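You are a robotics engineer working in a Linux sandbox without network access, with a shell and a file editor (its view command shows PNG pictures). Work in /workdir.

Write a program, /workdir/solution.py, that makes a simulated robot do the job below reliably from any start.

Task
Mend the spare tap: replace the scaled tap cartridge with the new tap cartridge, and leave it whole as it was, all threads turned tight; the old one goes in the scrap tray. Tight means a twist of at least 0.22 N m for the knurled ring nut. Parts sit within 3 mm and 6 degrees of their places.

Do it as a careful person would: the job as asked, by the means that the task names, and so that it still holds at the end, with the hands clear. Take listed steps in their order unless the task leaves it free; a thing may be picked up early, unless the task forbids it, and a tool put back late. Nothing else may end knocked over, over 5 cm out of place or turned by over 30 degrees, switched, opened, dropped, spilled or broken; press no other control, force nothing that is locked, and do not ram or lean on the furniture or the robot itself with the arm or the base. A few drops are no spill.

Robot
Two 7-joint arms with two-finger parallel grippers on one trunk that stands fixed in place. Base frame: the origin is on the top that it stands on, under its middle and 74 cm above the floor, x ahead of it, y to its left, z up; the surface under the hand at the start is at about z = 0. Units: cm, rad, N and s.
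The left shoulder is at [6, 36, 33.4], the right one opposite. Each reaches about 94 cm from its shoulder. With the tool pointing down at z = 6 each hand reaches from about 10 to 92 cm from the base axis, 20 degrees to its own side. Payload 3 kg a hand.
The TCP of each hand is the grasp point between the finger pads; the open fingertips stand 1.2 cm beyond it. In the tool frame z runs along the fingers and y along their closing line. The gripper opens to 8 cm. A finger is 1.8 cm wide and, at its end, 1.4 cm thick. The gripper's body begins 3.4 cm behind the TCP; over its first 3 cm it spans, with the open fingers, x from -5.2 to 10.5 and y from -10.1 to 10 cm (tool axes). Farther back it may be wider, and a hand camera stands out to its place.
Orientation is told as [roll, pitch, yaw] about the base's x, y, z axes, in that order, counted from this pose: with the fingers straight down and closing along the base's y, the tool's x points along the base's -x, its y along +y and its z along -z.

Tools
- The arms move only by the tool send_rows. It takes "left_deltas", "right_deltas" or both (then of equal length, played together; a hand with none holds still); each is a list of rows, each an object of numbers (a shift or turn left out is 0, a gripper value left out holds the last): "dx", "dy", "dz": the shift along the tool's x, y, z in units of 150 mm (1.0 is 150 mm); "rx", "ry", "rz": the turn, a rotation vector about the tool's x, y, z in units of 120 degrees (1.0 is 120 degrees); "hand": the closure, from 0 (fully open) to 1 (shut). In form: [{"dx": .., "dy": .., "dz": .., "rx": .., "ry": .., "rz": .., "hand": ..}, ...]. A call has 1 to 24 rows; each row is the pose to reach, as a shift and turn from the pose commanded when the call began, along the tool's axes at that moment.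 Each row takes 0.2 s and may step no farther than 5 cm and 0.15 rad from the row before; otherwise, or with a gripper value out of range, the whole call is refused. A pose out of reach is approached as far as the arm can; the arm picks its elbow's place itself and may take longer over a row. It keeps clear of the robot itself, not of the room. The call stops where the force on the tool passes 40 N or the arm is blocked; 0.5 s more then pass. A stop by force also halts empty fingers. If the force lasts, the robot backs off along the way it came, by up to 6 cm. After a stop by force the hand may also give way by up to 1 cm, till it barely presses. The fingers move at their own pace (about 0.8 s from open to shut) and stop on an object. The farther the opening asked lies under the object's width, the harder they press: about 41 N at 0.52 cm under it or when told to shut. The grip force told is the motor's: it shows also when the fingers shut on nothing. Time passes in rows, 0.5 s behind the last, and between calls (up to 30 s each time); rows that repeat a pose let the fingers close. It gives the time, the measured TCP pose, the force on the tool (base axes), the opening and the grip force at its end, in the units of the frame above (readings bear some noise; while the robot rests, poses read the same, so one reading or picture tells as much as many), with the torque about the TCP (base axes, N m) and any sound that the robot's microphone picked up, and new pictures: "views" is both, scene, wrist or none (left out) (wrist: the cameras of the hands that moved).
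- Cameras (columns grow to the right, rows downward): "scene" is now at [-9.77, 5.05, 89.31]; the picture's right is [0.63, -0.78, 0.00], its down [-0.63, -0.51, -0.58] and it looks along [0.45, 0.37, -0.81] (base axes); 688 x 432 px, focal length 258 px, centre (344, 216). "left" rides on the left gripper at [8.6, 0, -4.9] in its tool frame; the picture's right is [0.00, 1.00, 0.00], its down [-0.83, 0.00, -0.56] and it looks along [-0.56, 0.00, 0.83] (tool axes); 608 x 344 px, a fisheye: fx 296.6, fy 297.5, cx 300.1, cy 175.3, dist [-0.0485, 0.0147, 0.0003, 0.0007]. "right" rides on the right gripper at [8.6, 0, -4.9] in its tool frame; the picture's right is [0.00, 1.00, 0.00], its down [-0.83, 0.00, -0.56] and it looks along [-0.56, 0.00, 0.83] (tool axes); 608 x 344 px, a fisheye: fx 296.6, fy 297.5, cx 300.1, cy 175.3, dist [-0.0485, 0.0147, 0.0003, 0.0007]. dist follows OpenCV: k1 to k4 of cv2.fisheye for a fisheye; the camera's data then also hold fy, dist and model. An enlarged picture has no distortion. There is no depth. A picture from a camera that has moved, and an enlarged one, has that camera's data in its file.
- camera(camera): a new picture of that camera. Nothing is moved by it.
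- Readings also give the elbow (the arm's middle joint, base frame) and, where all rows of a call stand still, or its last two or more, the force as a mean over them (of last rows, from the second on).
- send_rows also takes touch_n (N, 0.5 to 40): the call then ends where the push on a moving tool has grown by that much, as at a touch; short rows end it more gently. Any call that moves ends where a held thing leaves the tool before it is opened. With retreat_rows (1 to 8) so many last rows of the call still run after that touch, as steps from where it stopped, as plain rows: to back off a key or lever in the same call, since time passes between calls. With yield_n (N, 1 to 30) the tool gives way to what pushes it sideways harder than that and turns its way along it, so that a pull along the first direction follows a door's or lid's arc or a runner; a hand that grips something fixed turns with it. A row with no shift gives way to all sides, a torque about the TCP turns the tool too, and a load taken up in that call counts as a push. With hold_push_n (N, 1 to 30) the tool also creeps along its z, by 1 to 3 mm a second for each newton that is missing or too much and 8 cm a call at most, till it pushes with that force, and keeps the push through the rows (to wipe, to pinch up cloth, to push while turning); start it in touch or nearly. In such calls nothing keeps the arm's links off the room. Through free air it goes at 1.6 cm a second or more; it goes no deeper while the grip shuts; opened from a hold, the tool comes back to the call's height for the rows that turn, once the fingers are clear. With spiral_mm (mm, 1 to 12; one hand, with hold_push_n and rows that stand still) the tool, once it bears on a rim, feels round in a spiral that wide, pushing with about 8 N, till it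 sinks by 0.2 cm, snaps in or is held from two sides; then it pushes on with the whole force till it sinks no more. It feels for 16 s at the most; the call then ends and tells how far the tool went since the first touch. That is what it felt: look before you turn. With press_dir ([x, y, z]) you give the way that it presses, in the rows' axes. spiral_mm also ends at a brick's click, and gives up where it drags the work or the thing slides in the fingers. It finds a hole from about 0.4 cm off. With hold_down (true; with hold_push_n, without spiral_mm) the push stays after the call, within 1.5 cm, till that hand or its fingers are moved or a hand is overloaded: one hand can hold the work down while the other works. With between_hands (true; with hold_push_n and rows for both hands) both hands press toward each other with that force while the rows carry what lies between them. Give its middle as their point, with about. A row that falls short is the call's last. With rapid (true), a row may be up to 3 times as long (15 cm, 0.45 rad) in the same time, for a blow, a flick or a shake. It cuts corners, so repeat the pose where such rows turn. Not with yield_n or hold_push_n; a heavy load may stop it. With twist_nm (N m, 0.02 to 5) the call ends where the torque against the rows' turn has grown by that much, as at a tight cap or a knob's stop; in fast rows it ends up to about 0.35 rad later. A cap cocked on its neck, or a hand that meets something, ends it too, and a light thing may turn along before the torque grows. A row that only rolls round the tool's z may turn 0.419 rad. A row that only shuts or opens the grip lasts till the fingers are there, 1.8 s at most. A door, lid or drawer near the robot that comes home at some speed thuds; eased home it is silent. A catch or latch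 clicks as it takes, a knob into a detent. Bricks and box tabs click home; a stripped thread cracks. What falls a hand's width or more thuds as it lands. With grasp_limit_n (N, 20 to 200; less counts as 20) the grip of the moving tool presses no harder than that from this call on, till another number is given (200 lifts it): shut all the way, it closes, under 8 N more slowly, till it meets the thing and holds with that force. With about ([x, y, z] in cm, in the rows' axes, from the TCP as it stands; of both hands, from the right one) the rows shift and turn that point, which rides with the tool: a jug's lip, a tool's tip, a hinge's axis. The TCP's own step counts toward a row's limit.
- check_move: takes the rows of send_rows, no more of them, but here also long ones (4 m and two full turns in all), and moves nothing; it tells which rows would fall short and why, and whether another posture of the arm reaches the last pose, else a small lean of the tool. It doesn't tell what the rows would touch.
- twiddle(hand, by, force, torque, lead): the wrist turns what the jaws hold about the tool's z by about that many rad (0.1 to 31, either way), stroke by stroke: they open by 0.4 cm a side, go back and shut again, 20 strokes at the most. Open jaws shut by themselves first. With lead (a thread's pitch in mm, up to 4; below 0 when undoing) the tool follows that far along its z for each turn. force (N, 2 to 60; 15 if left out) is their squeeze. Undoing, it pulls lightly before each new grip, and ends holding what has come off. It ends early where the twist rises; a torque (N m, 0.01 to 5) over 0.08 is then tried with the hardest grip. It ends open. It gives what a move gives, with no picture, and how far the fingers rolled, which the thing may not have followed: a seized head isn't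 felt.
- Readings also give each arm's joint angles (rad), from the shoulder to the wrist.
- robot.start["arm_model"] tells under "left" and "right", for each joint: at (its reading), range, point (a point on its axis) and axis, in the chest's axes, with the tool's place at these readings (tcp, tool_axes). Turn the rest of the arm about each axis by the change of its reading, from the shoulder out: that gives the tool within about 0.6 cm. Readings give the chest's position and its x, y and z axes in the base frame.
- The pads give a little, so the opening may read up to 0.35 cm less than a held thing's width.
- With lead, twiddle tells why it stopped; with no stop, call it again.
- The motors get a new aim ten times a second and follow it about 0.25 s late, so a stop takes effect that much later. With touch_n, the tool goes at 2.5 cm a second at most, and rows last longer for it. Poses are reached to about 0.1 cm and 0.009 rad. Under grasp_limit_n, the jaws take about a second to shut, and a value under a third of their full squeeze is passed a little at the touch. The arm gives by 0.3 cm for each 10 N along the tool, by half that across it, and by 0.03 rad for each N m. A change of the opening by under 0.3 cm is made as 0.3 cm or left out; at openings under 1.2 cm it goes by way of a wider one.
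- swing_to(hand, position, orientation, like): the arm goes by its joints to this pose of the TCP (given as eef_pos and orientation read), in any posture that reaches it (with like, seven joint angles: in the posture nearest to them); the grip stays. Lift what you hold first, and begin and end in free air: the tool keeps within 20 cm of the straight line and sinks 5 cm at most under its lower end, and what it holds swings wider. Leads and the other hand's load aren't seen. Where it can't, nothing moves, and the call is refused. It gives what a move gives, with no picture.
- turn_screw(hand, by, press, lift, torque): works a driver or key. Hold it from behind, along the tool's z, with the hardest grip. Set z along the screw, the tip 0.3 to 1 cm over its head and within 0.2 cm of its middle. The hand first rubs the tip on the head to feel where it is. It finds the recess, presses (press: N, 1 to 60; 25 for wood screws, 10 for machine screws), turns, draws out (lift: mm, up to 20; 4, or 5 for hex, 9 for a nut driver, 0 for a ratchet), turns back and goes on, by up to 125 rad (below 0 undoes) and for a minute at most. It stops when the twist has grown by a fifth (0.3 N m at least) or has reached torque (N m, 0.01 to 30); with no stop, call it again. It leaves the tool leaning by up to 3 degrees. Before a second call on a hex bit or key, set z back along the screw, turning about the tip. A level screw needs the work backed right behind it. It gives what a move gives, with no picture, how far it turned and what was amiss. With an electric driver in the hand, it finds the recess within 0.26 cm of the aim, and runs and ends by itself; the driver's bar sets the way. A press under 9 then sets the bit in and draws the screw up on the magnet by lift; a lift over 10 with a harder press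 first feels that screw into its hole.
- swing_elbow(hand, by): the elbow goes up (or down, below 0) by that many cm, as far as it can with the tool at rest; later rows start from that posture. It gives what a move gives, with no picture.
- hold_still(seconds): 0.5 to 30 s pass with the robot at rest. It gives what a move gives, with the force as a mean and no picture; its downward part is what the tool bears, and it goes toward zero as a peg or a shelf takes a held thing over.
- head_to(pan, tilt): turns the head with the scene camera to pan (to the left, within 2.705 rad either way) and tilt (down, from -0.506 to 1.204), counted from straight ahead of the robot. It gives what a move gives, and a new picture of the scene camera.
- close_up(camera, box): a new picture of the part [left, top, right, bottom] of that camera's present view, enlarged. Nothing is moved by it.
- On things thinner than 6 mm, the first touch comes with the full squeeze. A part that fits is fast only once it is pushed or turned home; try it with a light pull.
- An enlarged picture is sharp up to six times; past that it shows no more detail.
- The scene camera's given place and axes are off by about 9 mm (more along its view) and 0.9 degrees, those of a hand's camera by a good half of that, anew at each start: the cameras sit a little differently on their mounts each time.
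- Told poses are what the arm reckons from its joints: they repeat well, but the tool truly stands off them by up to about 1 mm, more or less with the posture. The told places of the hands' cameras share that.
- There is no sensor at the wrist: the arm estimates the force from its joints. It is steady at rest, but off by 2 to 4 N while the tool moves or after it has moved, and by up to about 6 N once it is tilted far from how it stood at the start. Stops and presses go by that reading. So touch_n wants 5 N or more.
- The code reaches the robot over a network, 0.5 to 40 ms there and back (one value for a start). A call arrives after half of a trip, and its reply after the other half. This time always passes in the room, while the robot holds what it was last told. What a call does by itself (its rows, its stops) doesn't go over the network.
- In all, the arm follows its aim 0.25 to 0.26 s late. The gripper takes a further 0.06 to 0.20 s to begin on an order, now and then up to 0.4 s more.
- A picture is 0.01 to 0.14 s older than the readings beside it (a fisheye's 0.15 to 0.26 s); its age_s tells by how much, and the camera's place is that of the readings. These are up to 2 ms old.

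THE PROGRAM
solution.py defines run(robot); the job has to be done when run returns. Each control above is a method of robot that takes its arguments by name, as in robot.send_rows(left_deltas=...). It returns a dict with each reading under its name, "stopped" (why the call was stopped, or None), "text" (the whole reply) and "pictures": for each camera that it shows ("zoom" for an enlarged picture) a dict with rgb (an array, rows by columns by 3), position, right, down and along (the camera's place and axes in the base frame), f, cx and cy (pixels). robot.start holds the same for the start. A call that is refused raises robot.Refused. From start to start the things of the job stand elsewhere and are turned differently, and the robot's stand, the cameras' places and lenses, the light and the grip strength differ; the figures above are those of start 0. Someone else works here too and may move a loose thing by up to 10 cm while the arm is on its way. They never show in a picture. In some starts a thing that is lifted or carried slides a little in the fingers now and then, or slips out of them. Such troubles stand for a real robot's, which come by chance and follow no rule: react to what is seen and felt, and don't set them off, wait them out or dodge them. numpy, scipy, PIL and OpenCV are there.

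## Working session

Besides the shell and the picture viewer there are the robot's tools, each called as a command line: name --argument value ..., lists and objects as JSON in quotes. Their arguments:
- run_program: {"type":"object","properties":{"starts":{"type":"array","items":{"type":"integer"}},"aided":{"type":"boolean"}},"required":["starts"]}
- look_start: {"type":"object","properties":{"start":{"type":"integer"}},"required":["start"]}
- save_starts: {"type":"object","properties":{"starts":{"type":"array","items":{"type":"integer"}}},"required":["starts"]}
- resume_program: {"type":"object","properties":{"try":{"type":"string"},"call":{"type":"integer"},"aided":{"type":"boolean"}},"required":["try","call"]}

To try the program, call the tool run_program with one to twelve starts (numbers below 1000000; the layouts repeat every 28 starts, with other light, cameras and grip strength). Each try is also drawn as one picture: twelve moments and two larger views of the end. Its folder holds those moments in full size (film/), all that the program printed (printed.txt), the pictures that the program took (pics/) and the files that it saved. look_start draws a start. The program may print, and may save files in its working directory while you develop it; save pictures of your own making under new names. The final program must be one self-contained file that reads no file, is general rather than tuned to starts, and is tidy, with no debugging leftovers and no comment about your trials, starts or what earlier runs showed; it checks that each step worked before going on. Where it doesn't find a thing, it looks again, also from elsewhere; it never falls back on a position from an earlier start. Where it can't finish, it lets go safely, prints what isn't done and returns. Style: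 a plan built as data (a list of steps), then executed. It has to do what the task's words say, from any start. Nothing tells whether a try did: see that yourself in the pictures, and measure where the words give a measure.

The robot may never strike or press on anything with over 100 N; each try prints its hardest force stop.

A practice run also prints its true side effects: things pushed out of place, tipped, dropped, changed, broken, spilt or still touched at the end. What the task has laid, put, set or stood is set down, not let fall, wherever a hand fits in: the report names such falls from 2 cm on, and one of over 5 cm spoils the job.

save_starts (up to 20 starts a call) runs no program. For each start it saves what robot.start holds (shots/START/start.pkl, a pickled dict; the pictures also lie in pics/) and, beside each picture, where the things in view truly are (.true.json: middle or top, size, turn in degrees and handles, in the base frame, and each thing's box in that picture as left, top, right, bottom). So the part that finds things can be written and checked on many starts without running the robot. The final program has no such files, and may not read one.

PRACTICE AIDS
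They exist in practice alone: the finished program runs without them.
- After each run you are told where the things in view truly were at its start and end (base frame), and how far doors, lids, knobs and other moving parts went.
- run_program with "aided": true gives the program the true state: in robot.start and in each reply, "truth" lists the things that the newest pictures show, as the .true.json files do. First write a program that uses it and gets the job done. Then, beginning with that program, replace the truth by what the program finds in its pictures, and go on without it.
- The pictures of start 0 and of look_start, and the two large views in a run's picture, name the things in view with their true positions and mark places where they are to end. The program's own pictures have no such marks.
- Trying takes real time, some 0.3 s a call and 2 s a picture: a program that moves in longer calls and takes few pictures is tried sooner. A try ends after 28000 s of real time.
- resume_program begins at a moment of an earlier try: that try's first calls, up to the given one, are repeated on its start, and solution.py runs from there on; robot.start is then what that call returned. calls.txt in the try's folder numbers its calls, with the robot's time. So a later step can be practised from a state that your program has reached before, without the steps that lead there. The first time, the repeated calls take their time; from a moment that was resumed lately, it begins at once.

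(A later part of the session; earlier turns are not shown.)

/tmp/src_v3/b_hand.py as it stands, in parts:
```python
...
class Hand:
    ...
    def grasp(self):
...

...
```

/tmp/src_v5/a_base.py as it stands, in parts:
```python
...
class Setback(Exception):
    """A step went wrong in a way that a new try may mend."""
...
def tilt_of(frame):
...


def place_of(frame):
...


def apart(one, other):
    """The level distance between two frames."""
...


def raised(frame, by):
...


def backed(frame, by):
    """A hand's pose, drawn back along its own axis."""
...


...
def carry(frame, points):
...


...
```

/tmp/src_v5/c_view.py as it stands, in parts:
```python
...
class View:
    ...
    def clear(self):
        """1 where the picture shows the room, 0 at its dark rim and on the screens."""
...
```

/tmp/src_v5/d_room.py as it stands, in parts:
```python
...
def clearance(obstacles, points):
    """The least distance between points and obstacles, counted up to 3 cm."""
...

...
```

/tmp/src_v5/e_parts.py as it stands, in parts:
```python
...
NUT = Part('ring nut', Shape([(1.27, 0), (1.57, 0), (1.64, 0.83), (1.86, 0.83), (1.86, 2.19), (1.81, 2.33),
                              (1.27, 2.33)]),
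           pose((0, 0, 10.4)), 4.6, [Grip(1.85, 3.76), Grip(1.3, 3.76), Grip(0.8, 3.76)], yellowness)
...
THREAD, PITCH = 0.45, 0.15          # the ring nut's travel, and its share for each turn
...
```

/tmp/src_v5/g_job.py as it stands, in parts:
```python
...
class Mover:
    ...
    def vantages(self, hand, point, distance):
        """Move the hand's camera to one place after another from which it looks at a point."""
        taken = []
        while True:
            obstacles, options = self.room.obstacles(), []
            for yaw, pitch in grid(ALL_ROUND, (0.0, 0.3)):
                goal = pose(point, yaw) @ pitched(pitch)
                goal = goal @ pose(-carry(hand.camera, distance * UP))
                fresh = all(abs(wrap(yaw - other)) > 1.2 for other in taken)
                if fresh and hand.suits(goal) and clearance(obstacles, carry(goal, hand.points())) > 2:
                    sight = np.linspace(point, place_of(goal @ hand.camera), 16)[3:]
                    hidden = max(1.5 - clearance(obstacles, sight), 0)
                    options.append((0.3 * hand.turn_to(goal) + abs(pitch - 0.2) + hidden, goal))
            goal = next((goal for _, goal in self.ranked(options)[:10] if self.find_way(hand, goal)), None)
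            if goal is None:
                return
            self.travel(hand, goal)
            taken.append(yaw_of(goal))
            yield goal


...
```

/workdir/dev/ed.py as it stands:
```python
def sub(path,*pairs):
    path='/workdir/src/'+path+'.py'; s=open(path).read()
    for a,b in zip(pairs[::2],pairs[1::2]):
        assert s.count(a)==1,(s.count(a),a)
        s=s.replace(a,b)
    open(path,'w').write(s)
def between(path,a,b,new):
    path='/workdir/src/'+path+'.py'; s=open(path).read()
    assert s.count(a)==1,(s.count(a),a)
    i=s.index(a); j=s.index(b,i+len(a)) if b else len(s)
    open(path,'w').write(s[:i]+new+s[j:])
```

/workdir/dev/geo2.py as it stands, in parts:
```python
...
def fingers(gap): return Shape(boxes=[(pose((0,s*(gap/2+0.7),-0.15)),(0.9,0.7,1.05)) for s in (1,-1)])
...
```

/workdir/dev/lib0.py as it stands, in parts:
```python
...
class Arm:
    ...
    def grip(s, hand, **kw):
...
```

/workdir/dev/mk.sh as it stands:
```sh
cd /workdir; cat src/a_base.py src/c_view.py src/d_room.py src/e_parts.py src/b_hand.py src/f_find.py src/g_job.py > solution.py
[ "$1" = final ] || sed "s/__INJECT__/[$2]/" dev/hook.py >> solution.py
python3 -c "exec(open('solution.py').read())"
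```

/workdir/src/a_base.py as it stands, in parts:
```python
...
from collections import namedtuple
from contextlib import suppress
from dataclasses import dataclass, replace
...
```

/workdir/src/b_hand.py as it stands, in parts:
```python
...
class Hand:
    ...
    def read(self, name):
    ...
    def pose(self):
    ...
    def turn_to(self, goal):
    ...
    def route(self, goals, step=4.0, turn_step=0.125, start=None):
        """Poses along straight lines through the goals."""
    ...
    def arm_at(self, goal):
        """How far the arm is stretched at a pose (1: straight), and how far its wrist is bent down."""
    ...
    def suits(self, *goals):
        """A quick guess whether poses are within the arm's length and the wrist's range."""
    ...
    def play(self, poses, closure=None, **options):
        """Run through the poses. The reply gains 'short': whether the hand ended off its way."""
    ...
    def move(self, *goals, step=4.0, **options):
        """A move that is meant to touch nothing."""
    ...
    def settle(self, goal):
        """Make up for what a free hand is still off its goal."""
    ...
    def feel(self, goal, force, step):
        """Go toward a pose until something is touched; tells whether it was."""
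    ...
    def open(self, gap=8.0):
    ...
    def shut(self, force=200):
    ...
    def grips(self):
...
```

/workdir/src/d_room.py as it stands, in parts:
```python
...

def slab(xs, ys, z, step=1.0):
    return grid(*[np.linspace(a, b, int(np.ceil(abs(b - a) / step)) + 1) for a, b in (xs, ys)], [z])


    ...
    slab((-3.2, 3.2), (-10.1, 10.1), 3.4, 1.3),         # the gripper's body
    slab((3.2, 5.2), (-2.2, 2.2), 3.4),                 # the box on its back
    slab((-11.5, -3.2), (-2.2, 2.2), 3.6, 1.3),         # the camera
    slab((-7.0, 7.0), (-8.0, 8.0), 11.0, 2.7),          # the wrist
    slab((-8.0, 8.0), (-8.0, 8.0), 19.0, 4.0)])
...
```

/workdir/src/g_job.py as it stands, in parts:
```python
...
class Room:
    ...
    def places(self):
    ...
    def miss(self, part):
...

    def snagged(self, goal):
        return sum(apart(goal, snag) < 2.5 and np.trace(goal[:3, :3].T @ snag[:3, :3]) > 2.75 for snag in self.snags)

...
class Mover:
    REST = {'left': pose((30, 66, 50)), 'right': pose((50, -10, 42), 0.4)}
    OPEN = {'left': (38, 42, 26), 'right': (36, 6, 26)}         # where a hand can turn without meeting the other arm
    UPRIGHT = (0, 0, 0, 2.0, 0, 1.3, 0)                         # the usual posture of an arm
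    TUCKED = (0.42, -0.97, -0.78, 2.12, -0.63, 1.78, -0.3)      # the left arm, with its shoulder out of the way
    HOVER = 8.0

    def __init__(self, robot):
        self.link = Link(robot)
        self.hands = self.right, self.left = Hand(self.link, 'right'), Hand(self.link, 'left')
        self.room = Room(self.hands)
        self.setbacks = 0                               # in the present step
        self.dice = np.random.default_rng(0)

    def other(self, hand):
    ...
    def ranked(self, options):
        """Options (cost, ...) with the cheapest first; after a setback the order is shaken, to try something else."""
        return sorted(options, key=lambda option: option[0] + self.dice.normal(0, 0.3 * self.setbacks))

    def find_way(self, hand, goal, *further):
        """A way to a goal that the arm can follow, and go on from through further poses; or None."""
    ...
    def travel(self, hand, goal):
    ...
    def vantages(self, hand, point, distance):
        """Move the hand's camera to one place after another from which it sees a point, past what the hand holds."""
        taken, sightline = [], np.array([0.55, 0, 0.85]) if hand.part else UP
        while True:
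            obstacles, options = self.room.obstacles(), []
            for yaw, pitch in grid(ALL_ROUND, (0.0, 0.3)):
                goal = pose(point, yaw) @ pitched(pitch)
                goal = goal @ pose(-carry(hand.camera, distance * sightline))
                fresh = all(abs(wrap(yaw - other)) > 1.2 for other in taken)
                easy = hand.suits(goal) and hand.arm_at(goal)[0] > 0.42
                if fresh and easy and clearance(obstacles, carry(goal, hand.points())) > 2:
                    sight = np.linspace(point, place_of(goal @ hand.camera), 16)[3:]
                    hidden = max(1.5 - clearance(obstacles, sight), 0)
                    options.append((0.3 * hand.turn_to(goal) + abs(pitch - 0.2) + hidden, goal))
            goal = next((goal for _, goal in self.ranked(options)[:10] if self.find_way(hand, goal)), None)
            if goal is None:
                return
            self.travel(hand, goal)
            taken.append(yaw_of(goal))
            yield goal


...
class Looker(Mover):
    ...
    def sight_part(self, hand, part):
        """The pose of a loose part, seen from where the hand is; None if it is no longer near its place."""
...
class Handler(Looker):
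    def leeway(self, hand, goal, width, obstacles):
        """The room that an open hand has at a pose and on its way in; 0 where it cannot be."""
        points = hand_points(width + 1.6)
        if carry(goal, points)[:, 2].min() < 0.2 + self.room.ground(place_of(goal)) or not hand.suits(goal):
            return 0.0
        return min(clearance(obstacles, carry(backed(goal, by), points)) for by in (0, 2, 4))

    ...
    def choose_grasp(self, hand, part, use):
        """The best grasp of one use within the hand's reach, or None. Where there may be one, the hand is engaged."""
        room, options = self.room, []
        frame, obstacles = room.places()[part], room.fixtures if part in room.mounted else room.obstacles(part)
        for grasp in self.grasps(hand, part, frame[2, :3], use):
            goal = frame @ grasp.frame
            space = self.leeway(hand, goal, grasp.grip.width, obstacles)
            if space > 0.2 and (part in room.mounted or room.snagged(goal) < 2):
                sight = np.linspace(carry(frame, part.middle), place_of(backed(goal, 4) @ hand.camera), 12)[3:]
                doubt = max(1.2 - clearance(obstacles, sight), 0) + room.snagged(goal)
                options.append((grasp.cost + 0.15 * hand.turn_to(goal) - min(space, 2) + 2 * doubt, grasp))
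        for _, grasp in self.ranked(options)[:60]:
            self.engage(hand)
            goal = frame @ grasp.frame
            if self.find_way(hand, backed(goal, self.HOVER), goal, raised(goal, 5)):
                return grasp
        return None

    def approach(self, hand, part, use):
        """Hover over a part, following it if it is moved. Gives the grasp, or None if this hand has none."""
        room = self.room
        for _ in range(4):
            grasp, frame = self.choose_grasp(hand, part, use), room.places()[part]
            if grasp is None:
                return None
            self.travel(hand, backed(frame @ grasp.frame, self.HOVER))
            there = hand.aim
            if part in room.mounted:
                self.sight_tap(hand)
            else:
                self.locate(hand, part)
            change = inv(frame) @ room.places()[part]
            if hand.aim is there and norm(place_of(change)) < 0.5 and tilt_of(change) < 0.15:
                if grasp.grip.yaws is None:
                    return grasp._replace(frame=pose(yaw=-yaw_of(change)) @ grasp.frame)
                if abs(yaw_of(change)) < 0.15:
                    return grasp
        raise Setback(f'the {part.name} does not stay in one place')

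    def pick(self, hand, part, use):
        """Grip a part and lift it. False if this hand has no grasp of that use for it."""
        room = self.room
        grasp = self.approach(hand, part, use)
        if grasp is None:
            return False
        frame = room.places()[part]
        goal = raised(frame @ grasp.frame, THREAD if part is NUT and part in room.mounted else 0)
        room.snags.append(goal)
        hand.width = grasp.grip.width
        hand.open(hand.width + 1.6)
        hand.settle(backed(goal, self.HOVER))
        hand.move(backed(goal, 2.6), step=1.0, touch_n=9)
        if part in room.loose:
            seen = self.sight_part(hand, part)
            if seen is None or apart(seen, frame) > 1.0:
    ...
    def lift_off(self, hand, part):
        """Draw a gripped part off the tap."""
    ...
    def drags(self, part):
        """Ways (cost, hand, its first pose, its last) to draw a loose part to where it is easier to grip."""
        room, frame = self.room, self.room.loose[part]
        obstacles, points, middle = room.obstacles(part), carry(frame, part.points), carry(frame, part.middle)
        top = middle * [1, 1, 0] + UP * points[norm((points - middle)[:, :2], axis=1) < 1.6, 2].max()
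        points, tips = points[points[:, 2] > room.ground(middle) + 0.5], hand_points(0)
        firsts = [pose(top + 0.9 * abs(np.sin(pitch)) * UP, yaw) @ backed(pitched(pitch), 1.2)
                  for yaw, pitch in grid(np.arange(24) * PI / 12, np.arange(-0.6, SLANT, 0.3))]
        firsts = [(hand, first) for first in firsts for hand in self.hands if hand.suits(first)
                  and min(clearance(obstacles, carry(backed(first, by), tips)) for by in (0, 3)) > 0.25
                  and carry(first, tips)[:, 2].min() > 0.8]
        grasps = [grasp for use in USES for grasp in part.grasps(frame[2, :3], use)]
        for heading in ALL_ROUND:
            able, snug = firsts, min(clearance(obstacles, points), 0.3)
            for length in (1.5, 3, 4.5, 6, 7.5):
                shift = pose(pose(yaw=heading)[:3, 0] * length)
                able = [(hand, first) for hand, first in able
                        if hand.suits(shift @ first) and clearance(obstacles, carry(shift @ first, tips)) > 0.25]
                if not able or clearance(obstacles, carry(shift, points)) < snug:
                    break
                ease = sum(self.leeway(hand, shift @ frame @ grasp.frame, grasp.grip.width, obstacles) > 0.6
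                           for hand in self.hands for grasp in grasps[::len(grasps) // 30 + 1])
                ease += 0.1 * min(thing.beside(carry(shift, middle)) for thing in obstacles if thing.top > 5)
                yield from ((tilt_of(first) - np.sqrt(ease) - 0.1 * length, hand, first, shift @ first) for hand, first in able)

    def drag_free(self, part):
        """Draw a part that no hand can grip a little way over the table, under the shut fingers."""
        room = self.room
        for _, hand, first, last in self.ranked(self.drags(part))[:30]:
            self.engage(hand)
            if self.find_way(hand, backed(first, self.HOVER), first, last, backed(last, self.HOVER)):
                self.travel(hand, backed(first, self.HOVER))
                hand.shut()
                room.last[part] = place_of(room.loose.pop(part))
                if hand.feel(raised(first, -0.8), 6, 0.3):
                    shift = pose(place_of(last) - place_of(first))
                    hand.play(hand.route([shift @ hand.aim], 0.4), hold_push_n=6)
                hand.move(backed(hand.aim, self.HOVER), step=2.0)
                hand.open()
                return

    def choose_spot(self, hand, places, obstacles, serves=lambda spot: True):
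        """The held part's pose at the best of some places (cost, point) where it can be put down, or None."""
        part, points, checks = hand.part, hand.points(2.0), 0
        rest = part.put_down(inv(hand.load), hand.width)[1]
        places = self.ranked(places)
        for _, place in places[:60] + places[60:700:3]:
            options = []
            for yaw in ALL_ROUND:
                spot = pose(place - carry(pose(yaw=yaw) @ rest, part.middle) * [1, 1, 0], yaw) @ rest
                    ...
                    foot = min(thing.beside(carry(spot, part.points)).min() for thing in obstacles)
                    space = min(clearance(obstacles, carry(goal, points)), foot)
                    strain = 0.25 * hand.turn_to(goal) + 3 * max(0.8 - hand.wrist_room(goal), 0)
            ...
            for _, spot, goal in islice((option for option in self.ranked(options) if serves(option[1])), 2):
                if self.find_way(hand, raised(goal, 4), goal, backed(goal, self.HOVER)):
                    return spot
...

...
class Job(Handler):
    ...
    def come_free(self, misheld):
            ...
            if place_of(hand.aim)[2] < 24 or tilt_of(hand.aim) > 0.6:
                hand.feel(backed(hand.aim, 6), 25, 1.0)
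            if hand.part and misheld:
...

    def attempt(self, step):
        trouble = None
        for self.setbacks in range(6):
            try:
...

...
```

```bash
cd /workdir && python3 - <<'E'
exec(open('dev/ed.py').read())
sub('d_room','''def slab(xs,''','''def near(goal):
    """Where a hand turns in toward a pose: it comes straight down to here, and goes on along its axis."""
    return backed(goal, 2.6)


def hover(goal):
    return raised(near(goal), 5.4)


def swept(goal, points):
    """Where a hand's points pass on its way in to a pose."""
    steps = (0, 1.3, 2.6) if tilt_of(goal) > 0.05 else (0,)
    return np.concatenate([carry(backed(goal, by), points) for by in steps])


def slab(xs,''',
'''    slab((3.2, 5.2), (-2.2, 2.2), 3.4),  ''','''    slab((-3.2, 3.2), (-10.1, 10.1), 6.5, 2.2),
    slab((3.2, 5.2), (-2.2, 2.2), 3.4),  ''',
'''    slab((-7.0, 7.0), (-8.0, 8.0), 11.0, 2.7), ''','''    slab((-11.5, -7.0), (-2.2, 2.2), 7.0, 2.3),
    slab((-7.0, 7.0), (-8.0, 8.0), 11.0, 2.7), ''')
sub('a_base','from contextlib import suppress','from contextlib import contextmanager, suppress')
sub('g_job','''    HOVER = 8.0
''','',
'''return min(clearance(obstacles, carry(backed(goal, by), points)) for by in (0, 2, 4))''','''return clearance(obstacles, swept(goal, points))''',
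'''place_of(backed(goal, 4) @ hand.camera)''','''place_of(near(goal) @ hand.camera)''',
'''self.find_way(hand, backed(goal, self.HOVER), goal, raised(goal, 5))''','''self.find_way(hand, hover(goal), near(goal), goal, raised(goal, 5))''',
'''            self.travel(hand, backed(frame @ grasp.frame, self.HOVER))
''','''            with room.trying(frame @ grasp.frame):
                self.travel(hand, hover(frame @ grasp.frame))
''',
'''                  and min(clearance(obstacles, carry(backed(first, by), tips)) for by in (0, 3)) > 0.25
                  and carry(first, tips)[:, 2].min() > 0.8]''','''                  and clearance(obstacles, swept(first, tips)) > 0.25 and carry(first, tips)[:, 2].min() > 0.8]''',
'''clearance(obstacles, carry(shift @ first, tips)) > 0.25]''','''clearance(obstacles, swept(shift @ first, tips)) > 0.25]''',
'''            if self.find_way(hand, backed(first, self.HOVER), first, last, backed(last, self.HOVER)):
                self.travel(hand, backed(first, self.HOVER))''','''            if self.find_way(hand, hover(first), first, last, hover(last)):
                self.travel(hand, raised(first, 6))''',
'''                hand.move(backed(hand.aim, self.HOVER), step=2.0)
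                hand.open()''','''                hand.move(raised(hand.aim, 8), step=2.0)
                hand.open()''',
'''space = min(clearance(obstacles, carry(goal, points)), foot)''','''space = min(clearance(obstacles, swept(goal, points)), foot)''',
'''raised(goal, 4), goal, backed(goal, self.HOVER))''','''raised(goal, 4), goal, near(goal), hover(goal))''',
'''        hand.move(backed(hand.aim, self.HOVER), step=2.0)
        if upright:''','''        hand.move(near(hand.aim), hover(hand.aim), step=2.0)
        if upright:''',
'''                hand.feel(backed(hand.aim, 6), 25, 1.0)''','''                hand.play(hand.route([near(hand.aim), hover(hand.aim)], 1.0), touch_n=25)''',
'''                easy = hand.suits(goal) and hand.arm_at(goal)[0] > 0.42
                if fresh and easy and clearance''','''                if fresh and hand.suits(goal) and clearance''',
'''                    options.append((0.3 * hand.turn_to(goal) + abs(pitch - 0.2) + hidden, goal))''',
'''                    cramped = 15 * max(0.42 - hand.arm_at(goal)[0], 0)
                    options.append((0.3 * hand.turn_to(goal) + abs(pitch - 0.2) + hidden + cramped, goal))''',
'''    def snagged(self, goal):''','''    @contextmanager
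    def trying(self, goal):
        """Remember a hand's pose as a snag if it is not reached, or gives no grip."""
        try:
            yield
        except Setback:
            self.snags.append(goal)
            raise

    def snagged(self, goal):''')
sub('g_job','''        drags_dummy''' if False else '''        drags_dummy''', '') if False else None
between('g_job','''        frame = room.places()[part]
        goal = raised(frame @ grasp.frame, THREAD if part is NUT and part in room.mounted else 0)''','''        if part in room.mounted:
            self.lift_off(hand, part)''','''        with room.trying(room.places()[part] @ grasp.frame):
            frame = self.grip(hand, part, grasp)
        room.snags.clear()
''')
sub('g_job','''    def pick(self, hand, part, use):''','''    def grip(self, hand, part, grasp):
        """Go down from the hover, with a last look on the way, and shut the fingers. Gives the part's pose."""
        room = self.room
        frame = room.places()[part]
        goal = raised(frame @ grasp.frame, THREAD if part is NUT and part in room.mounted else 0)
        hand.width = grasp.grip.width
        hand.open(hand.width + 1.6)
        hand.settle(hover(goal))
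        hand.move(near(goal), step=1.0, touch_n=9)
        if part in room.loose:
            seen = self.sight_part(hand, part)
            if seen is None or apart(seen, frame) > 1.0:
                raise Setback(f'the {part.name} has been moved')
            shift = pose(place_of(seen) - place_of(frame))
            frame, goal = shift @ frame, shift @ goal
        hand.settle(near(goal))
        hand.move(goal, step=0.4, touch_n=9)
        hand.shut()
        if not hand.grips():
            if part in room.loose:
                room.miss(part)
            raise Setback(f'the fingers missed the {part.name}')
        return frame

    def pick(self, hand, part, use):''')
E
sed -n '/def pick/,/def lift_off/p' src/g_job.py; grep -n "hover(first)" src/g_job.py; sh dev/mk.sh
```

```text
    def pick(self, hand, part, use):
        """Grip a part and lift it. False if this hand has no grasp of that use for it."""
        room = self.room
        grasp = self.approach(hand, part, use)
        if grasp is None:
            return False
        with room.trying(room.places()[part] @ grasp.frame):
            frame = self.grip(hand, part, grasp)
        room.snags.clear()
        if part in room.mounted:
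            self.lift_off(hand, part)
        else:
            del room.loose[part]
            hand.holds(part, inv(hand.pose) @ frame)
            hand.move(raised(hand.aim, 2.0), step=1.0, touch_n=20)
        return True

    def lift_off(self, hand, part):
553:            if self.find_way(hand, hover(first), first, last, hover(last)):
```

```bash
cd /workdir && python3 - <<'E'
exec(open('dev/ed.py').read())
sub('g_job','''clearance(obstacles, swept(first, tips)) > 0.25 and''','''clearance(obstacles, carry(first, tips)) > 0.25 and''',
'''clearance(obstacles, swept(shift @ first, tips)) > 0.25]''','''clearance(obstacles, carry(shift @ first, tips)) > 0.25]''',
'''self.find_way(hand, hover(first), first, last, hover(last))''','''self.find_way(hand, raised(first, 6), first, last, raised(last, 8))''',
'''for self.setbacks in range(6):''','''for self.setbacks in range(10):''',
'''self.dice.normal(0, 0.3 * self.setbacks))''','''self.dice.normal(0, 0.25 * min(self.setbacks, 5)))''')
E
sh dev/mk.sh
```

```text
(no output)
```

run_program --starts '[61,62,64,68,69,70,71,72,73,74,75,76]' --aided true

```text
start 61: the program ran to its end; ended at 469 s after 365 calls; force stops 0; side effects: none; picture: runs/032_start61/film.png
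truly, at the start (base frame, cm): new tap cartridge middle [32.5, 51.4, 4.2], turned -68.0 degrees; tap handle middle [35.5, 38.9, 15.0], turned -90.0 degrees; dome cover middle [35.5, 35.5, 12.3], turned -90.0 degrees; scrap tray top [18.7, 25.0, 0.4], turned 14.0 degrees; pump unit middle [52.5, 0.5, 7.6], turned -90.0 degrees; soap flask middle [43.5, -1.5, 5.6], turned -90.0 degrees; turned pump stand middle [52.5, 0.5, 5.0], turned -90.0 degrees; rail bow middle [52.4, -21.0, 7.5], turned -90.0 degrees
truly, at the end (base frame, cm): new tap cartridge middle [35.4, 35.5, 10.8], turned -88.0 degrees; tap handle middle [35.4, 38.8, 15.0], turned -88.0 degrees; dome cover middle [35.5, 35.5, 12.3], turned -177.0 degrees; scaled tap cartridge middle [20.5, 25.3, 4.6], turned -30.0 degrees; scrap tray top [18.7, 25.0, 0.4], turned 14.0 degrees; rail bow middle [52.4, -21.0, 7.5], turned -90.0 degrees; pump unit middle [52.5, 0.5, 7.6], turned -90.0 degrees; soap flask middle [43.5, -1.5, 5.6], turned -90.0 degrees; leaflet middle [67.9, -19.5, 13.3], turned -90.0 degrees; turned pump stand middle [52.5, 0.5, 5.0], turned -90.0 degrees; long drilled block middle [52.5, -21.0, 1.7], turned -90.0 degrees; caddy base middle [40.6, -19.5, 2.7], turned -90.0 degrees; filter housing middle [30.3, 79.0, 6.9], turned -90.0 degrees; pump collar middle [35.0, -3.0, 1.0], turned -90.0 degrees; filter housing middle [21.5, 79.0, 6.9], turned -90.0 degrees; filter housing middle [39.1, 79.0, 6.9], turned -90.0 degrees
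The tap is mended.
real 728

start 62: the program ran to its end; ended at 473 s after 363 calls; force stops 0; side effects: none; picture: runs/032_start62/film.png
truly, at the start (base frame, cm): new tap cartridge middle [30.6, 36.1, 4.2], turned -149.0 degrees; tap handle middle [35.5, 28.9, 15.0], turned -90.0 degrees; dome cover middle [35.5, 25.5, 12.3], turned -90.0 degrees; scrap tray top [19.9, 23.1, 0.4], turned -90.0 degrees; pump unit middle [52.5, -9.5, 7.6], turned -90.0 degrees; filter housing middle [39.1, 69.0, 6.9], turned -90.0 degrees; turned pump stand middle [52.5, -9.5, 5.0], turned -90.0 degrees; soap flask middle [43.5, -11.5, 5.6], turned -90.0 degrees; filter housing middle [30.3, 69.0, 6.9], turned -90.0 degrees; leaflet middle [56.6, 25.9, 13.3], turned -96.0 degrees; filter housing middle [21.5, 69.0, 6.9], turned -90.0 degrees; brush pot middle [28.5, -3.0, 2.4], turned -90.0 degrees; pump collar middle [35.0, -13.0, 1.0], turned -90.0 degrees; rail bow middle [52.4, -31.0, 7.5], turned -90.0 degrees
truly, at the end (base frame, cm): new tap cartridge middle [35.3, 25.5, 10.8], turned -90.0 degrees; tap handle middle [35.5, 28.9, 15.0], turned -90.0 degrees; dome cover middle [35.5, 25.5, 12.3], turned -93.0 degrees; scaled tap cartridge middle [19.8, 22.9, 4.6], turned -30.0 degrees; scrap tray top [19.9, 23.1, 0.4], turned -90.0 degrees; pump unit middle [52.5, -9.5, 7.6], turned -90.0 degrees; rail bow middle [52.4, -31.0, 7.5], turned -90.0 degrees; soap flask middle [43.5, -11.5, 5.6], turned -90.0 degrees; turned pump stand middle [52.5, -9.5, 5.0], turned -90.0 degrees; filter housing middle [30.3, 69.0, 6.9], turned -90.0 degrees; leaflet middle [67.9, -29.5, 13.3], turned -90.0 degrees; filter housing middle [21.5, 69.0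, 6.9], turned -90.0 degrees; filter housing middle [39.1, 69.0, 6.9], turned -90.0 degrees; pump collar middle [35.0, -13.0, 1.0], turned -90.0 degrees
The tap is mended.
real 698

start 64: the program ran to its end; ended at 357 s after 215 calls; force stops 0; side effects: none; picture: runs/032_start64/film.png
truly, at the start (base frame, cm): new tap cartridge middle [23.8, 47.6, 4.2], turned -50.0 degrees; tap handle middle [35.5, 38.9, 15.0], turned -90.0 degrees; dome cover middle [35.5, 35.5, 12.3], turned -90.0 degrees; scrap tray top [32.7, 17.1, 0.4], turned 7.0 degrees; pump unit middle [52.5, 0.5, 7.6], turned -90.0 degrees; soap flask middle [43.5, -1.5, 5.6], turned -90.0 degrees; turned pump stand middle [52.5, 0.5, 5.0], turned -90.0 degrees; leaflet middle [56.8, 30.9, 13.3], turned -90.0 degrees; rail bow middle [52.4, -21.0, 7.5], turned -90.0 degrees
truly, at the end (base frame, cm): new tap cartridge middle [23.8, 47.6, 4.2], turned -50.0 degrees; tap handle middle [35.5, 38.9, 15.0], turned -90.0 degrees; dome cover middle [35.5, 35.5, 12.3], turned -90.0 degrees; scrap tray top [32.7, 17.1, 0.4], turned 7.0 degrees; rail bow middle [52.4, -21.0, 7.5], turned -90.0 degrees; pump unit middle [52.5, 0.5, 7.6], turned -90.0 degrees; soap flask middle [43.5, -1.5, 5.6], turned -90.0 degrees; leaflet middle [67.9, -19.5, 13.3], turned -90.0 degrees; turned pump stand middle [52.5, 0.5, 5.0], turned -90.0 degrees; long drilled block middle [52.5, -21.0, 1.7], turned -90.0 degrees; caddy base middle [40.6, -19.5, 2.7], turned -90.0 degrees; filter housing middle [30.3, 79.0, 6.9], turned -90.0 degrees; pump collar middle [35.0, -3.0, 1.0], turned -90.0 degrees; filter housing middle [21.5, 79.0, 6.9], turned -90.0 degrees; filter housing middle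 [39.1, 79.0, 6.9], turned -90.0 degrees
Stopped: the new cartridge was not found. Not done: look the table over; take the handle off; take the dome cover off; unscrew the ring nut; put the scaled cartridge in the scrap tray; put the new cartridge in; screw the ring nut on tight; press the dome cover on; put the handle on; take the hands away
real 540

start 68: the program ran to its end; ended at 409 s after 325 calls; force stops 0; side effects: none; picture: runs/032_start68/film.png
truly, at the start (base frame, cm): new tap cartridge middle [43.3, 17.6, 4.2], turned -135.0 degrees; tap handle middle [35.5, 28.9, 15.0], turned -90.0 degrees; dome cover middle [35.5, 25.5, 12.3], turned -90.0 degrees; scrap tray top [22.1, 12.1, 0.4], turned -38.0 degrees; filter housing middle [39.1, 69.0, 6.9], turned -90.0 degrees; pump unit middle [52.5, -9.5, 7.6], turned -90.0 degrees; filter housing middle [30.3, 69.0, 6.9], turned -90.0 degrees; leaflet middle [58.6, 18.7, 13.3], turned -91.0 degrees; turned pump stand middle [52.5, -9.5, 5.0], turned -90.0 degrees; soap flask middle [43.5, -11.5, 5.6], turned -90.0 degrees; filter housing middle [21.5, 69.0, 6.9], turned -90.0 degrees; brush pot middle [28.5, -3.0, 2.4], turned -90.0 degrees
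truly, at the end (base frame, cm): new tap cartridge middle [35.3, 25.5, 10.8], turned -90.0 degrees; tap handle middle [35.5, 28.8, 15.0], turned -90.0 degrees; dome cover middle [35.5, 25.5, 12.3], turned -57.0 degrees; scaled tap cartridge middle [22.0, 12.4, 4.6], turned -90.0 degrees; scrap tray top [22.1, 12.1, 0.4], turned -38.0 degrees; pump unit middle [52.5, -9.5, 7.6], turned -90.0 degrees; rail bow middle [52.4, -31.0, 7.5], turned -90.0 degrees; soap flask middle [43.5, -11.5, 5.6], turned -90.0 degrees; turned pump stand middle [52.5, -9.5, 5.0], turned -90.0 degrees; filter housing middle [30.3, 69.0, 6.9], turned -90.0 degrees; filter housing middle [21.5, 69.0, 6.9], turned -90.0 degrees; filter housing middle [39.1, 69.0, 6.9], turned -90.0 degrees; leaflet middle [67.9, -29.5, 13.3], turned -90.0 degrees; pump collar middle [35.0, -13.0, 1.0], turned -90.0 degrees
The tap is mended.
real 614

start 69: the program ran to its end; ended at 417 s after 326 calls; force stops 0; side effects: none; picture: runs/032_start69/film.png
truly, at the start (base frame, cm): new tap cartridge middle [40.1, 19.6, 4.2], turned 103.0 degrees; tap handle middle [30.5, 28.9, 15.0], turned -90.0 degrees; dome cover middle [30.5, 25.5, 12.3], turned -90.0 degrees; scrap tray top [12.8, 16.2, 0.4], turned -38.0 degrees; pump unit middle [47.5, -9.5, 7.6], turned -90.0 degrees; turned pump stand middle [47.5, -9.5, 5.0], turned -90.0 degrees; filter housing middle [34.1, 69.0, 6.9], turned -90.0 degrees; leaflet middle [59.6, 32.5, 13.3], turned -96.0 degrees; soap flask middle [38.5, -11.5, 5.6], turned -90.0 degrees; filter housing middle [25.3, 69.0, 6.9], turned -90.0 degrees
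truly, at the end (base frame, cm): new tap cartridge middle [30.4, 25.5, 10.8], turned -90.0 degrees; tap handle middle [30.6, 28.9, 15.0], turned -90.0 degrees; dome cover middle [30.5, 25.5, 12.3], turned -18.0 degrees; scaled tap cartridge middle [13.0, 16.3, 4.6], turned -150.0 degrees; scrap tray top [12.8, 16.2, 0.4], turned -38.0 degrees; pump unit middle [47.5, -9.5, 7.6], turned -90.0 degrees; rail bow middle [47.4, -31.0, 7.5], turned -90.0 degrees; turned pump stand middle [47.5, -9.5, 5.0], turned -90.0 degrees; soap flask middle [38.5, -11.5, 5.6], turned -90.0 degrees; leaflet middle [62.9, -29.5, 13.3], turned -90.0 degrees; filter housing middle [34.1, 69.0, 6.9], turned -90.0 degrees; filter housing middle [25.3, 69.0, 6.9], turned -90.0 degrees; filter housing middle [16.5, 69.0, 6.9], turned -90.0 degrees
The tap is mended.
real 609

start 70: the program ran to its end; ended at 489 s after 390 calls; force stops 0; side effects: none; picture: runs/032_start70/film.png
truly, at the start (base frame, cm): new tap cartridge middle [20.7, 28.7, 4.2], turned 41.0 degrees; tap handle middle [35.5, 28.9, 15.0], turned -90.0 degrees; dome cover middle [35.5, 25.5, 12.3], turned -90.0 degrees; scrap tray top [33.5, 41.2, 0.4], turned 95.0 degrees; pump unit middle [52.5, -9.5, 7.6], turned -90.0 degrees; leaflet middle [53.2, 21.1, 13.3], turned -92.0 degrees; turned pump stand middle [52.5, -9.5, 5.0], turned -90.0 degrees; soap flask middle [43.5, -11.5, 5.6], turned -90.0 degrees; scrap tray middle [33.5, 41.2, 1.1], turned 95.0 degrees; brush pot middle [28.5, -3.0, 2.4], turned -90.0 degrees; filter housing middle [39.1, 69.0, 6.9], turned -90.0 degrees; pump collar middle [35.0, -13.0, 1.0], turned -90.0 degrees; filter housing middle [30.3, 69.0, 6.9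], turned -90.0 degrees; rail bow middle [52.4, -31.0, 7.5], turned -90.0 degrees
truly, at the end (base frame, cm): new tap cartridge middle [35.3, 25.5, 10.8], turned -91.0 degrees; tap handle middle [35.5, 28.8, 15.0], turned -90.0 degrees; knurled ring nut middle [35.5, 25.5, 11.5], turned -89.0 degrees; dome cover middle [35.5, 25.5, 12.3], turned -72.0 degrees; scaled tap cartridge middle [34.9, 43.3, 4.6], turned -60.0 degrees; scrap tray top [33.5, 41.2, 0.4], turned 95.0 degrees; pump unit middle [52.5, -9.5, 7.6], turned -90.0 degrees; rail bow middle [52.4, -31.0, 7.5], turned -90.0 degrees; soap flask middle [43.5, -11.5, 5.6], turned -90.0 degrees; turned pump stand middle [52.5, -9.5, 5.0], turned -90.0 degrees; filter housing middle [30.3, 69.0, 6.9], turned -90.0 degrees; filter housing middle [21.5, 69.0, 6.9], turned -90.0 degrees; filter housing middle [39.1, 69.0, 6.9], turned -90.0 degrees; leaflet middle [67.9, -29.5, 13.3], turned -90.0 degrees; pump collar middle [35.0, -13.0, 1.0], turned -90.0 degrees
The tap is mended.
real 764

start 71: the program ran to its end; ended at 508 s after 405 calls; force stops 0; side effects: none; picture: runs/032_start71/film.png
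truly, at the start (base frame, cm): new tap cartridge middle [40.2, 45.6, 4.2], turned -102.0 degrees; tap handle middle [35.5, 38.9, 15.0], turned -90.0 degrees; dome cover middle [35.5, 35.5, 12.3], turned -90.0 degrees; scrap tray top [27.1, 23.3, 0.4], turned -24.0 degrees; pump unit middle [52.5, 0.5, 7.6], turned -90.0 degrees; turned pump stand middle [52.5, 0.5, 5.0], turned -90.0 degrees; soap flask middle [43.5, -1.5, 5.6], turned -90.0 degrees; rail bow middle [52.4, -21.0, 7.5], turned -90.0 degrees; filter housing middle [39.1, 79.0, 6.9], turned -90.0 degrees; leaflet middle [67.9, -19.5, 13.3], turned -90.0 degrees
truly, at the end (base frame, cm): new tap cartridge middle [35.3, 35.5, 10.8], turned -90.0 degrees; tap handle middle [35.4, 38.8, 15.0], turned -89.0 degrees; dome cover middle [35.5, 35.5, 12.3], turned -82.0 degrees; scaled tap cartridge middle [27.1, 23.3, 4.6], turned -90.0 degrees; scrap tray top [27.1, 23.3, 0.4], turned -24.0 degrees; rail bow middle [52.4, -21.0, 7.5], turned -90.0 degrees; pump unit middle [52.5, 0.5, 7.6], turned -90.0 degrees; soap flask middle [43.5, -1.5, 5.6], turned -90.0 degrees; leaflet middle [67.9, -19.5, 13.3], turned -90.0 degrees; turned pump stand middle [52.5, 0.5, 5.0], turned -90.0 degrees; long drilled block middle [52.5, -21.0, 1.7], turned -90.0 degrees; caddy base middle [40.6, -19.5, 2.7], turned -90.0 degrees; filter housing middle [30.3, 79.0, 6.9], turned -90.0 degrees; pump collar middle [35.0, -3.0, 1.0], turned -90.0 degrees; filter housing middle [21.5, 79.0, 6.9], turned -90.0 degrees; filter housing middle [39.1, 79.0, 6.9], turned -90.0 degrees
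screw the ring nut on tight: the ring nut left the fingers
The tap is mended.
real 730

start 72: the program ran to its end; ended at 446 s after 352 calls; force stops 0; side effects: none; picture: runs/032_start72/film.png
truly, at the start (base frame, cm): new tap cartridge middle [19.6, 29.4, 4.2], turned -145.0 degrees; tap handle middle [35.5, 28.9, 15.0], turned -90.0 degrees; dome cover middle [35.5, 25.5, 12.3], turned -90.0 degrees; scrap tray top [19.3, 10.1, 0.4], turned 14.0 degrees; leaflet middle [55.5, 17.0, 13.3], turned -86.0 degrees; pump unit middle [52.5, -9.5, 7.6], turned -90.0 degrees; filter housing middle [39.1, 69.0, 6.9], turned -90.0 degrees; turned pump stand middle [52.5, -9.5, 5.0], turned -90.0 degrees; soap flask middle [43.5, -11.5, 5.6], turned -90.0 degrees; filter housing middle [30.3, 69.0, 6.9], turned -90.0 degrees
truly, at the end (base frame, cm): new tap cartridge middle [35.3, 25.5, 10.8], turned -90.0 degrees; tap handle middle [35.5, 28.9, 15.0], turned -90.0 degrees; dome cover middle [35.5, 25.5, 12.3], turned -151.0 degrees; scaled tap cartridge middle [19.1, 10.3, 4.6], turned -60.0 degrees; scrap tray top [19.3, 10.1, 0.4], turned 14.0 degrees; pump unit middle [52.5, -9.5, 7.6], turned -90.0 degrees; rail bow middle [52.4, -31.0, 7.5], turned -90.0 degrees; soap flask middle [43.5, -11.5, 5.6], turned -90.0 degrees; turned pump stand middle [52.5, -9.5, 5.0], turned -90.0 degrees; filter housing middle [30.3, 69.0, 6.9], turned -90.0 degrees; leaflet middle [67.9, -29.5, 13.3], turned -90.0 degrees; filter housing middle [21.5, 69.0, 6.9], turned -90.0 degrees; filter housing middle [39.1, 69.0, 6.9], turned -90.0 degrees; pump collar middle [35.0, -13.0, 1.0], turned -90.0 degrees; leaflet middle [55.5, 17.0, 13.3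], turned -86.0 degrees
The tap is mended.
real 702

start 73: the program ran to its end; ended at 919 s after 521 calls; force stops 0; side effects: none; picture: runs/032_start73/film.png
truly, at the start (base frame, cm): new tap cartridge middle [40.4, 59.6, 4.2], turned -153.0 degrees; tap handle middle [35.5, 38.9, 15.0], turned -90.0 degrees; dome cover middle [35.5, 35.5, 12.3], turned -90.0 degrees; scrap tray top [29.4, 21.1, 0.4], turned -31.0 degrees; pump unit middle [52.5, 0.5, 7.6], turned -90.0 degrees; soap flask middle [43.5, -1.5, 5.6], turned -90.0 degrees; turned pump stand middle [52.5, 0.5, 5.0], turned -90.0 degrees; rail bow middle [52.4, -21.0, 7.5], turned -90.0 degrees; pump collar middle [35.0, -3.0, 1.0], turned -90.0 degrees; leaflet middle [67.9, -19.5, 13.3], turned -90.0 degrees; filter housing middle [39.1, 79.0, 6.9], turned -90.0 degrees; brush pot middle [28.5, 7.0, 2.4], turned -90.0 degrees; caddy base middle [40.6, -19.5, 2.7], turned -90.0 degrees; filter housing middle [30.3, 79.0, 6.9], turned -90.0 degrees; long drilled block middle [52.5, -21.0, 1.7], turned -90.0 degrees; pump head middle [27.0, -3.8, 1.1], turned -90.0 degrees
truly, at the end (base frame, cm): new tap cartridge middle [35.3, 35.5, 10.8], turned -90.0 degrees; tap handle middle [16.1, 18.9, 1.7], turned -91.0 degrees; knurled ring nut middle [44.8, 4.1, 1.2], turned 114.0 degrees; dome cover middle [14.6, 7.0, 1.1], turned -60.0 degrees; scaled tap cartridge middle [29.5, 21.0, 4.6], turned -91.0 degrees; scrap tray top [29.4, 21.1, 0.4], turned -31.0 degrees; rail bow middle [52.4, -21.0, 7.5], turned -90.0 degrees; pump unit middle [52.5, 0.5, 7.6], turned -90.0 degrees; soap flask middle [43.5, -1.5, 5.6], turned -90.0 degrees; leaflet middle [67.9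, -19.5, 13.3], turned -90.0 degrees; turned pump stand middle [52.5, 0.5, 5.0], turned -90.0 degrees; long drilled block middle [52.5, -21.0, 1.7], turned -90.0 degrees; caddy base middle [40.6, -19.5, 2.7], turned -90.0 degrees; filter housing middle [30.3, 79.0, 6.9], turned -90.0 degrees; pump collar middle [35.0, -3.0, 1.0], turned -90.0 degrees; filter housing middle [21.5, 79.0, 6.9], turned -90.0 degrees
put the new cartridge in: the new cartridge left the fingers
put the new cartridge in: the right hand finds no way
screw the ring nut on tight: the ring nut has been moved
DRAG ring n 404 [44.8, 4.1, 1.2] t0 -> [44.8, 4.1, 1.2] t0 []
DRAG ring n 409 [44.8, 4.1, 1.2] t0 -> [44.8, 4.1, 1.2] t0 []
screw the ring nut on tight: no hand can get at the ring nut
DRAG ring n 417 [44.8, 4.1, 1.2] t0 -> [44.8, 4.1, 1.2] t0 []
DRAG ring n 422 [44.8, 4.1, 1.2] t0 -> [44.8, 4.1, 1.2] t0 []
screw the ring nut on tight: no hand can get at the ring nut
DRAG ring n 430 [44.8, 4.1, 1.2] t0 -> [44.8, 4.1, 1.2] t0 []
DRAG ring n 435 [44.8, 4.1, 1.2] t0 -> [44.8, 4.1, 1.2] t0 []
screw the ring nut on tight: no hand can get at the ring nut
DRAG ring n 443 [44.8, 4.1, 1.2] t0 -> [44.8, 4.1, 1.2] t0 []
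DRAG ring n 448 [44.8, 4.1, 1.2] t0 -> [44.8, 4.1, 1.2] t0 []
screw the ring nut on tight: no hand can get at the ring nut
DRAG ring n 456 [44.8, 4.1, 1.2] t0 -> [44.8, 4.1, 1.2] t0 []
DRAG ring n 462 [44.8, 4.1, 1.2] t0 -> [44.8, 4.1, 1.2] t0 []
screw the ring nut on tight: no hand can get at the ring nut
DRAG ring n 470 [44.8, 4.1, 1.2] t0 -> [44.8, 4.1, 1.2] t0 []
DRAG ring n 476 [44.8, 4.1, 1.2] t0 -> [44.8, 4.1, 1.2] t0 []
screw the ring nut on tight: no hand can get at the ring nut
DRAG ring n 484 [44.8, 4.1, 1.2] t0 -> [44.8, 4.1, 1.2] t0 []
DRAG ring n 490 [44.8, 4.1, 1.2] t0 -> [44.8, 4.1, 1.2] t0 []
screw the ring nut on tight: no hand can get at the ring nut
DRAG ring n 498 [44.8, 4.1, 1.2] t0 -> [44.8, 4.1, 1.2] t0 []
DRAG ring n 503 [44.8, 4.1, 1.2] t0 -> [44.8, 4.1, 1.2] t0 []
screw the ring nut on tight: no hand can get at the ring nut
DRAG ring n 511 [44.8, 4.1, 1.2] t0 -> [44.8, 4.1, 1.2] t0 []
DRAG ring n 516 [44.8, 4.1, 1.2] t0 -> [44.8, 4.1, 1.2] t0 []
screw the ring nut on tight: no hand can get at the ring nut
Stopped: it went wrong too often. Not done: screw the ring nut on tight; press the dome cover on; put the handle on; take the hands away
real 1335

start 74: the program ran to its end; ended at 428 s after 343 calls; force stops 0; side effects: none; picture: runs/032_start74/film.png
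truly, at the start (base frame, cm): new tap cartridge middle [25.1, 36.4, 4.2], turned 2.0 degrees; tap handle middle [30.5, 28.9, 15.0], turned -90.0 degrees; dome cover middle [30.5, 25.5, 12.3], turned -90.0 degrees; scrap tray top [24.1, 11.1, 0.4], turned 19.0 degrees; pump unit middle [47.5, -9.5, 7.6], turned -90.0 degrees; turned pump stand middle [47.5, -9.5, 5.0], turned -90.0 degrees; filter housing middle [34.1, 69.0, 6.9], turned -90.0 degrees; soap flask middle [38.5, -11.5, 5.6], turned -90.0 degrees; filter housing middle [25.3, 69.0, 6.9], turned -90.0 degrees; leaflet middle [61.4, 31.4, 13.3], turned -90.0 degrees; filter housing middle [16.5, 69.0, 6.9], turned -90.0 degrees
truly, at the end (base frame, cm): new tap cartridge middle [30.4, 25.5, 10.8], turned -90.0 degrees; tap handle middle [30.5, 28.8, 15.0], turned -90.0 degrees; dome cover middle [30.5, 25.5, 12.3], turned -76.0 degrees; scaled tap cartridge middle [24.0, 10.8, 4.6], turned -60.0 degrees; scrap tray top [24.1, 11.1, 0.4], turned 19.0 degrees; pump unit middle [47.5, -9.5, 7.6], turned -90.0 degrees; rail bow middle [47.4, -31.0, 7.5], turned -90.0 degrees; turned pump stand middle [47.5, -9.5, 5.0], turned -90.0 degrees; soap flask middle [38.5, -11.5, 5.6], turned -90.0 degrees; leaflet middle [62.9, -29.5, 13.3], turned -90.0 degrees; filter housing middle [34.1, 69.0, 6.9], turned -90.0 degrees; filter housing middle [25.3, 69.0, 6.9], turned -90.0 degrees; filter housing middle [16.5, 69.0, 6.9], turned -90.0 degrees
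The tap is mended.
real 652

start 75: the program ran to its end; ended at 396 s after 319 calls; force stops 0; side effects: none; picture: runs/032_start75/film.png
truly, at the start (base frame, cm): new tap cartridge middle [22.7, 24.8, 4.2], turned 177.0 degrees; tap handle middle [35.5, 28.9, 15.0], turned -90.0 degrees; dome cover middle [35.5, 25.5, 12.3], turned -90.0 degrees; scrap tray top [28.7, 6.8, 0.4], turned 2.0 degrees; pump unit middle [52.5, -9.5, 7.6], turned -90.0 degrees; leaflet middle [56.1, 17.2, 13.3], turned -94.0 degrees; filter housing middle [39.1, 69.0, 6.9], turned -90.0 degrees; filter housing middle [30.3, 69.0, 6.9], turned -90.0 degrees; turned pump stand middle [52.5, -9.5, 5.0], turned -90.0 degrees; soap flask middle [43.5, -11.5, 5.6], turned -90.0 degrees; filter housing middle [21.5, 69.0, 6.9], turned -90.0 degrees
truly, at the end (base frame, cm): new tap cartridge middle [35.3, 25.5, 10.8], turned -91.0 degrees; tap handle middle [35.5, 28.8, 15.0], turned -90.0 degrees; dome cover middle [35.5, 25.5, 12.3], turned 165.0 degrees; scaled tap cartridge middle [28.5, 6.7, 4.6], turned -90.0 degrees; scrap tray top [28.7, 6.8, 0.4], turned 2.0 degrees; pump unit middle [52.5, -9.5, 7.6], turned -90.0 degrees; rail bow middle [52.4, -31.0, 7.5], turned -90.0 degrees; soap flask middle [43.5, -11.5, 5.6], turned -90.0 degrees; turned pump stand middle [52.5, -9.5, 5.0], turned -90.0 degrees; filter housing middle [30.3, 69.0, 6.9], turned -90.0 degrees; filter housing middle [21.5, 69.0, 6.9], turned -90.0 degrees; filter housing middle [39.1, 69.0, 6.9], turned -90.0 degrees; leaflet middle [67.9, -29.5, 13.3], turned -90.0 degrees; pump collar middle [35.0, -13.0, 1.0], turned -90.0 degrees; leaflet middle [56.1, 17.2, 13.3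], turned -94.0 degrees
The tap is mended.
real 605

start 76: the program ran to its end; ended at 490 s after 547 calls; force stops 0; side effects: none; picture: runs/032_start76/film.png
truly, at the start (base frame, cm): new tap cartridge middle [23.5, 38.5, 4.2], turned -17.0 degrees; tap handle middle [35.5, 28.9, 15.0], turned -90.0 degrees; dome cover middle [35.5, 25.5, 12.3], turned -90.0 degrees; scrap tray top [23.8, 14.9, 0.4], turned 14.0 degrees; pump unit middle [52.5, -9.5, 7.6], turned -90.0 degrees; leaflet middle [56.9, 27.9, 13.3], turned -94.0 degrees; filter housing middle [39.1, 69.0, 6.9], turned -90.0 degrees; filter housing middle [30.3, 69.0, 6.9], turned -90.0 degrees; turned pump stand middle [52.5, -9.5, 5.0], turned -90.0 degrees; soap flask middle [43.5, -11.5, 5.6], turned -90.0 degrees; filter housing middle [21.5, 69.0, 6.9], turned -90.0 degrees
truly, at the end (base frame, cm): new tap cartridge middle [16.1, 37.6, 1.6], turned -118.0 degrees; tap handle middle [35.5, 13.4, 1.7], turned -60.0 degrees; knurled ring nut middle [10.0, 17.9, 1.2], turned 64.0 degrees; dome cover middle [14.4, 6.0, 1.1], turned -60.0 degrees; scaled tap cartridge middle [23.5, 14.7, 4.6], turned -90.0 degrees; scrap tray top [23.8, 15.0, 0.4], turned 14.0 degrees; pump unit middle [52.5, -9.5, 7.6], turned -90.0 degrees; rail bow middle [52.4, -31.0, 7.5], turned -90.0 degrees; soap flask middle [43.5, -11.5, 5.6], turned -90.0 degrees; turned pump stand middle [52.5, -9.5, 5.0], turned -90.0 degrees; filter housing middle [30.3, 69.0, 6.9], turned -90.0 degrees; leaflet middle [67.9, -29.5, 13.3], turned -90.0 degrees; filter housing middle [21.5, 69.0, 6.9], turned -90.0 degrees; filter housing middle [39.1, 69.0, 6.9], turned -90.0 degrees; pump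 collar middle [35.0, -13.0, 1.0], turned -90.0 degrees
put the new cartridge in: the new cartridge left the fingers
DRAG new ca 238 [16.3, 37.6, 1.6] t90 -> [16.1, 37.6, 1.6] t90 [np.float64(1.5)]
DRAG new ca 257 [16.1, 37.6, 1.6] t90 -> [16.1, 37.6, 1.6] t90 []
put the new cartridge in: no hand can get at the new cartridge
DRAG new ca 275 [16.1, 37.6, 1.6] t90 -> [16.1, 37.6, 1.6] t90 []
DRAG new ca 291 [16.1, 37.6, 1.6] t90 -> [16.1, 37.6, 1.6] t90 []
put the new cartridge in: no hand can get at the new cartridge
DRAG new ca 309 [16.1, 37.6, 1.6] t90 -> [16.1, 37.6, 1.6] t90 []
DRAG new ca 325 [16.1, 37.6, 1.6] t90 -> [16.1, 37.6, 1.6] t90 []
put the new cartridge in: no hand can get at the new cartridge
DRAG new ca 343 [16.1, 37.6, 1.6] t90 -> [16.1, 37.6, 1.6] t90 []
DRAG new ca 359 [16.1, 37.6, 1.6] t90 -> [16.1, 37.6, 1.6] t90 []
put the new cartridge in: no hand can get at the new cartridge
DRAG new ca 377 [16.1, 37.6, 1.6] t90 -> [16.1, 37.6, 1.6] t90 []
DRAG new ca 393 [16.1, 37.6, 1.6] t90 -> [16.1, 37.6, 1.6] t90 []
put the new cartridge in: no hand can get at the new cartridge
DRAG new ca 411 [16.1, 37.6, 1.6] t90 -> [16.1, 37.6, 1.6] t90 []
DRAG new ca 427 [16.1, 37.6, 1.6] t90 -> [16.1, 37.6, 1.6] t90 []
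put the new cartridge in: no hand can get at the new cartridge
DRAG new ca 445 [16.1, 37.6, 1.6] t90 -> [16.1, 37.6, 1.6] t90 []
DRAG new ca 461 [16.1, 37.6, 1.6] t90 -> [16.1, 37.6, 1.6] t90 []
put the new cartridge in: no hand can get at the new cartridge
DRAG new ca 479 [16.1, 37.6, 1.6] t90 -> [16.1, 37.6, 1.6] t90 []
DRAG new ca 495 [16.1, 37.6, 1.6] t90 -> [16.1, 37.6, 1.6] t90 []
put the new cartridge in: no hand can get at the new cartridge
DRAG new ca 513 [16.1, 37.6, 1.6] t90 -> [16.1, 37.6, 1.6] t90 []
DRAG new ca 529 [16.1, 37.6, 1.6] t90 -> [16.1, 37.6, 1.6] t90 []
put the new cartridge in: no hand can get at the new cartridge
Stopped: it went wrong too often. Not done: put the new cartridge in; screw the ring nut on tight; press the dome cover on; put the handle on; take the hands away
real 1006
```

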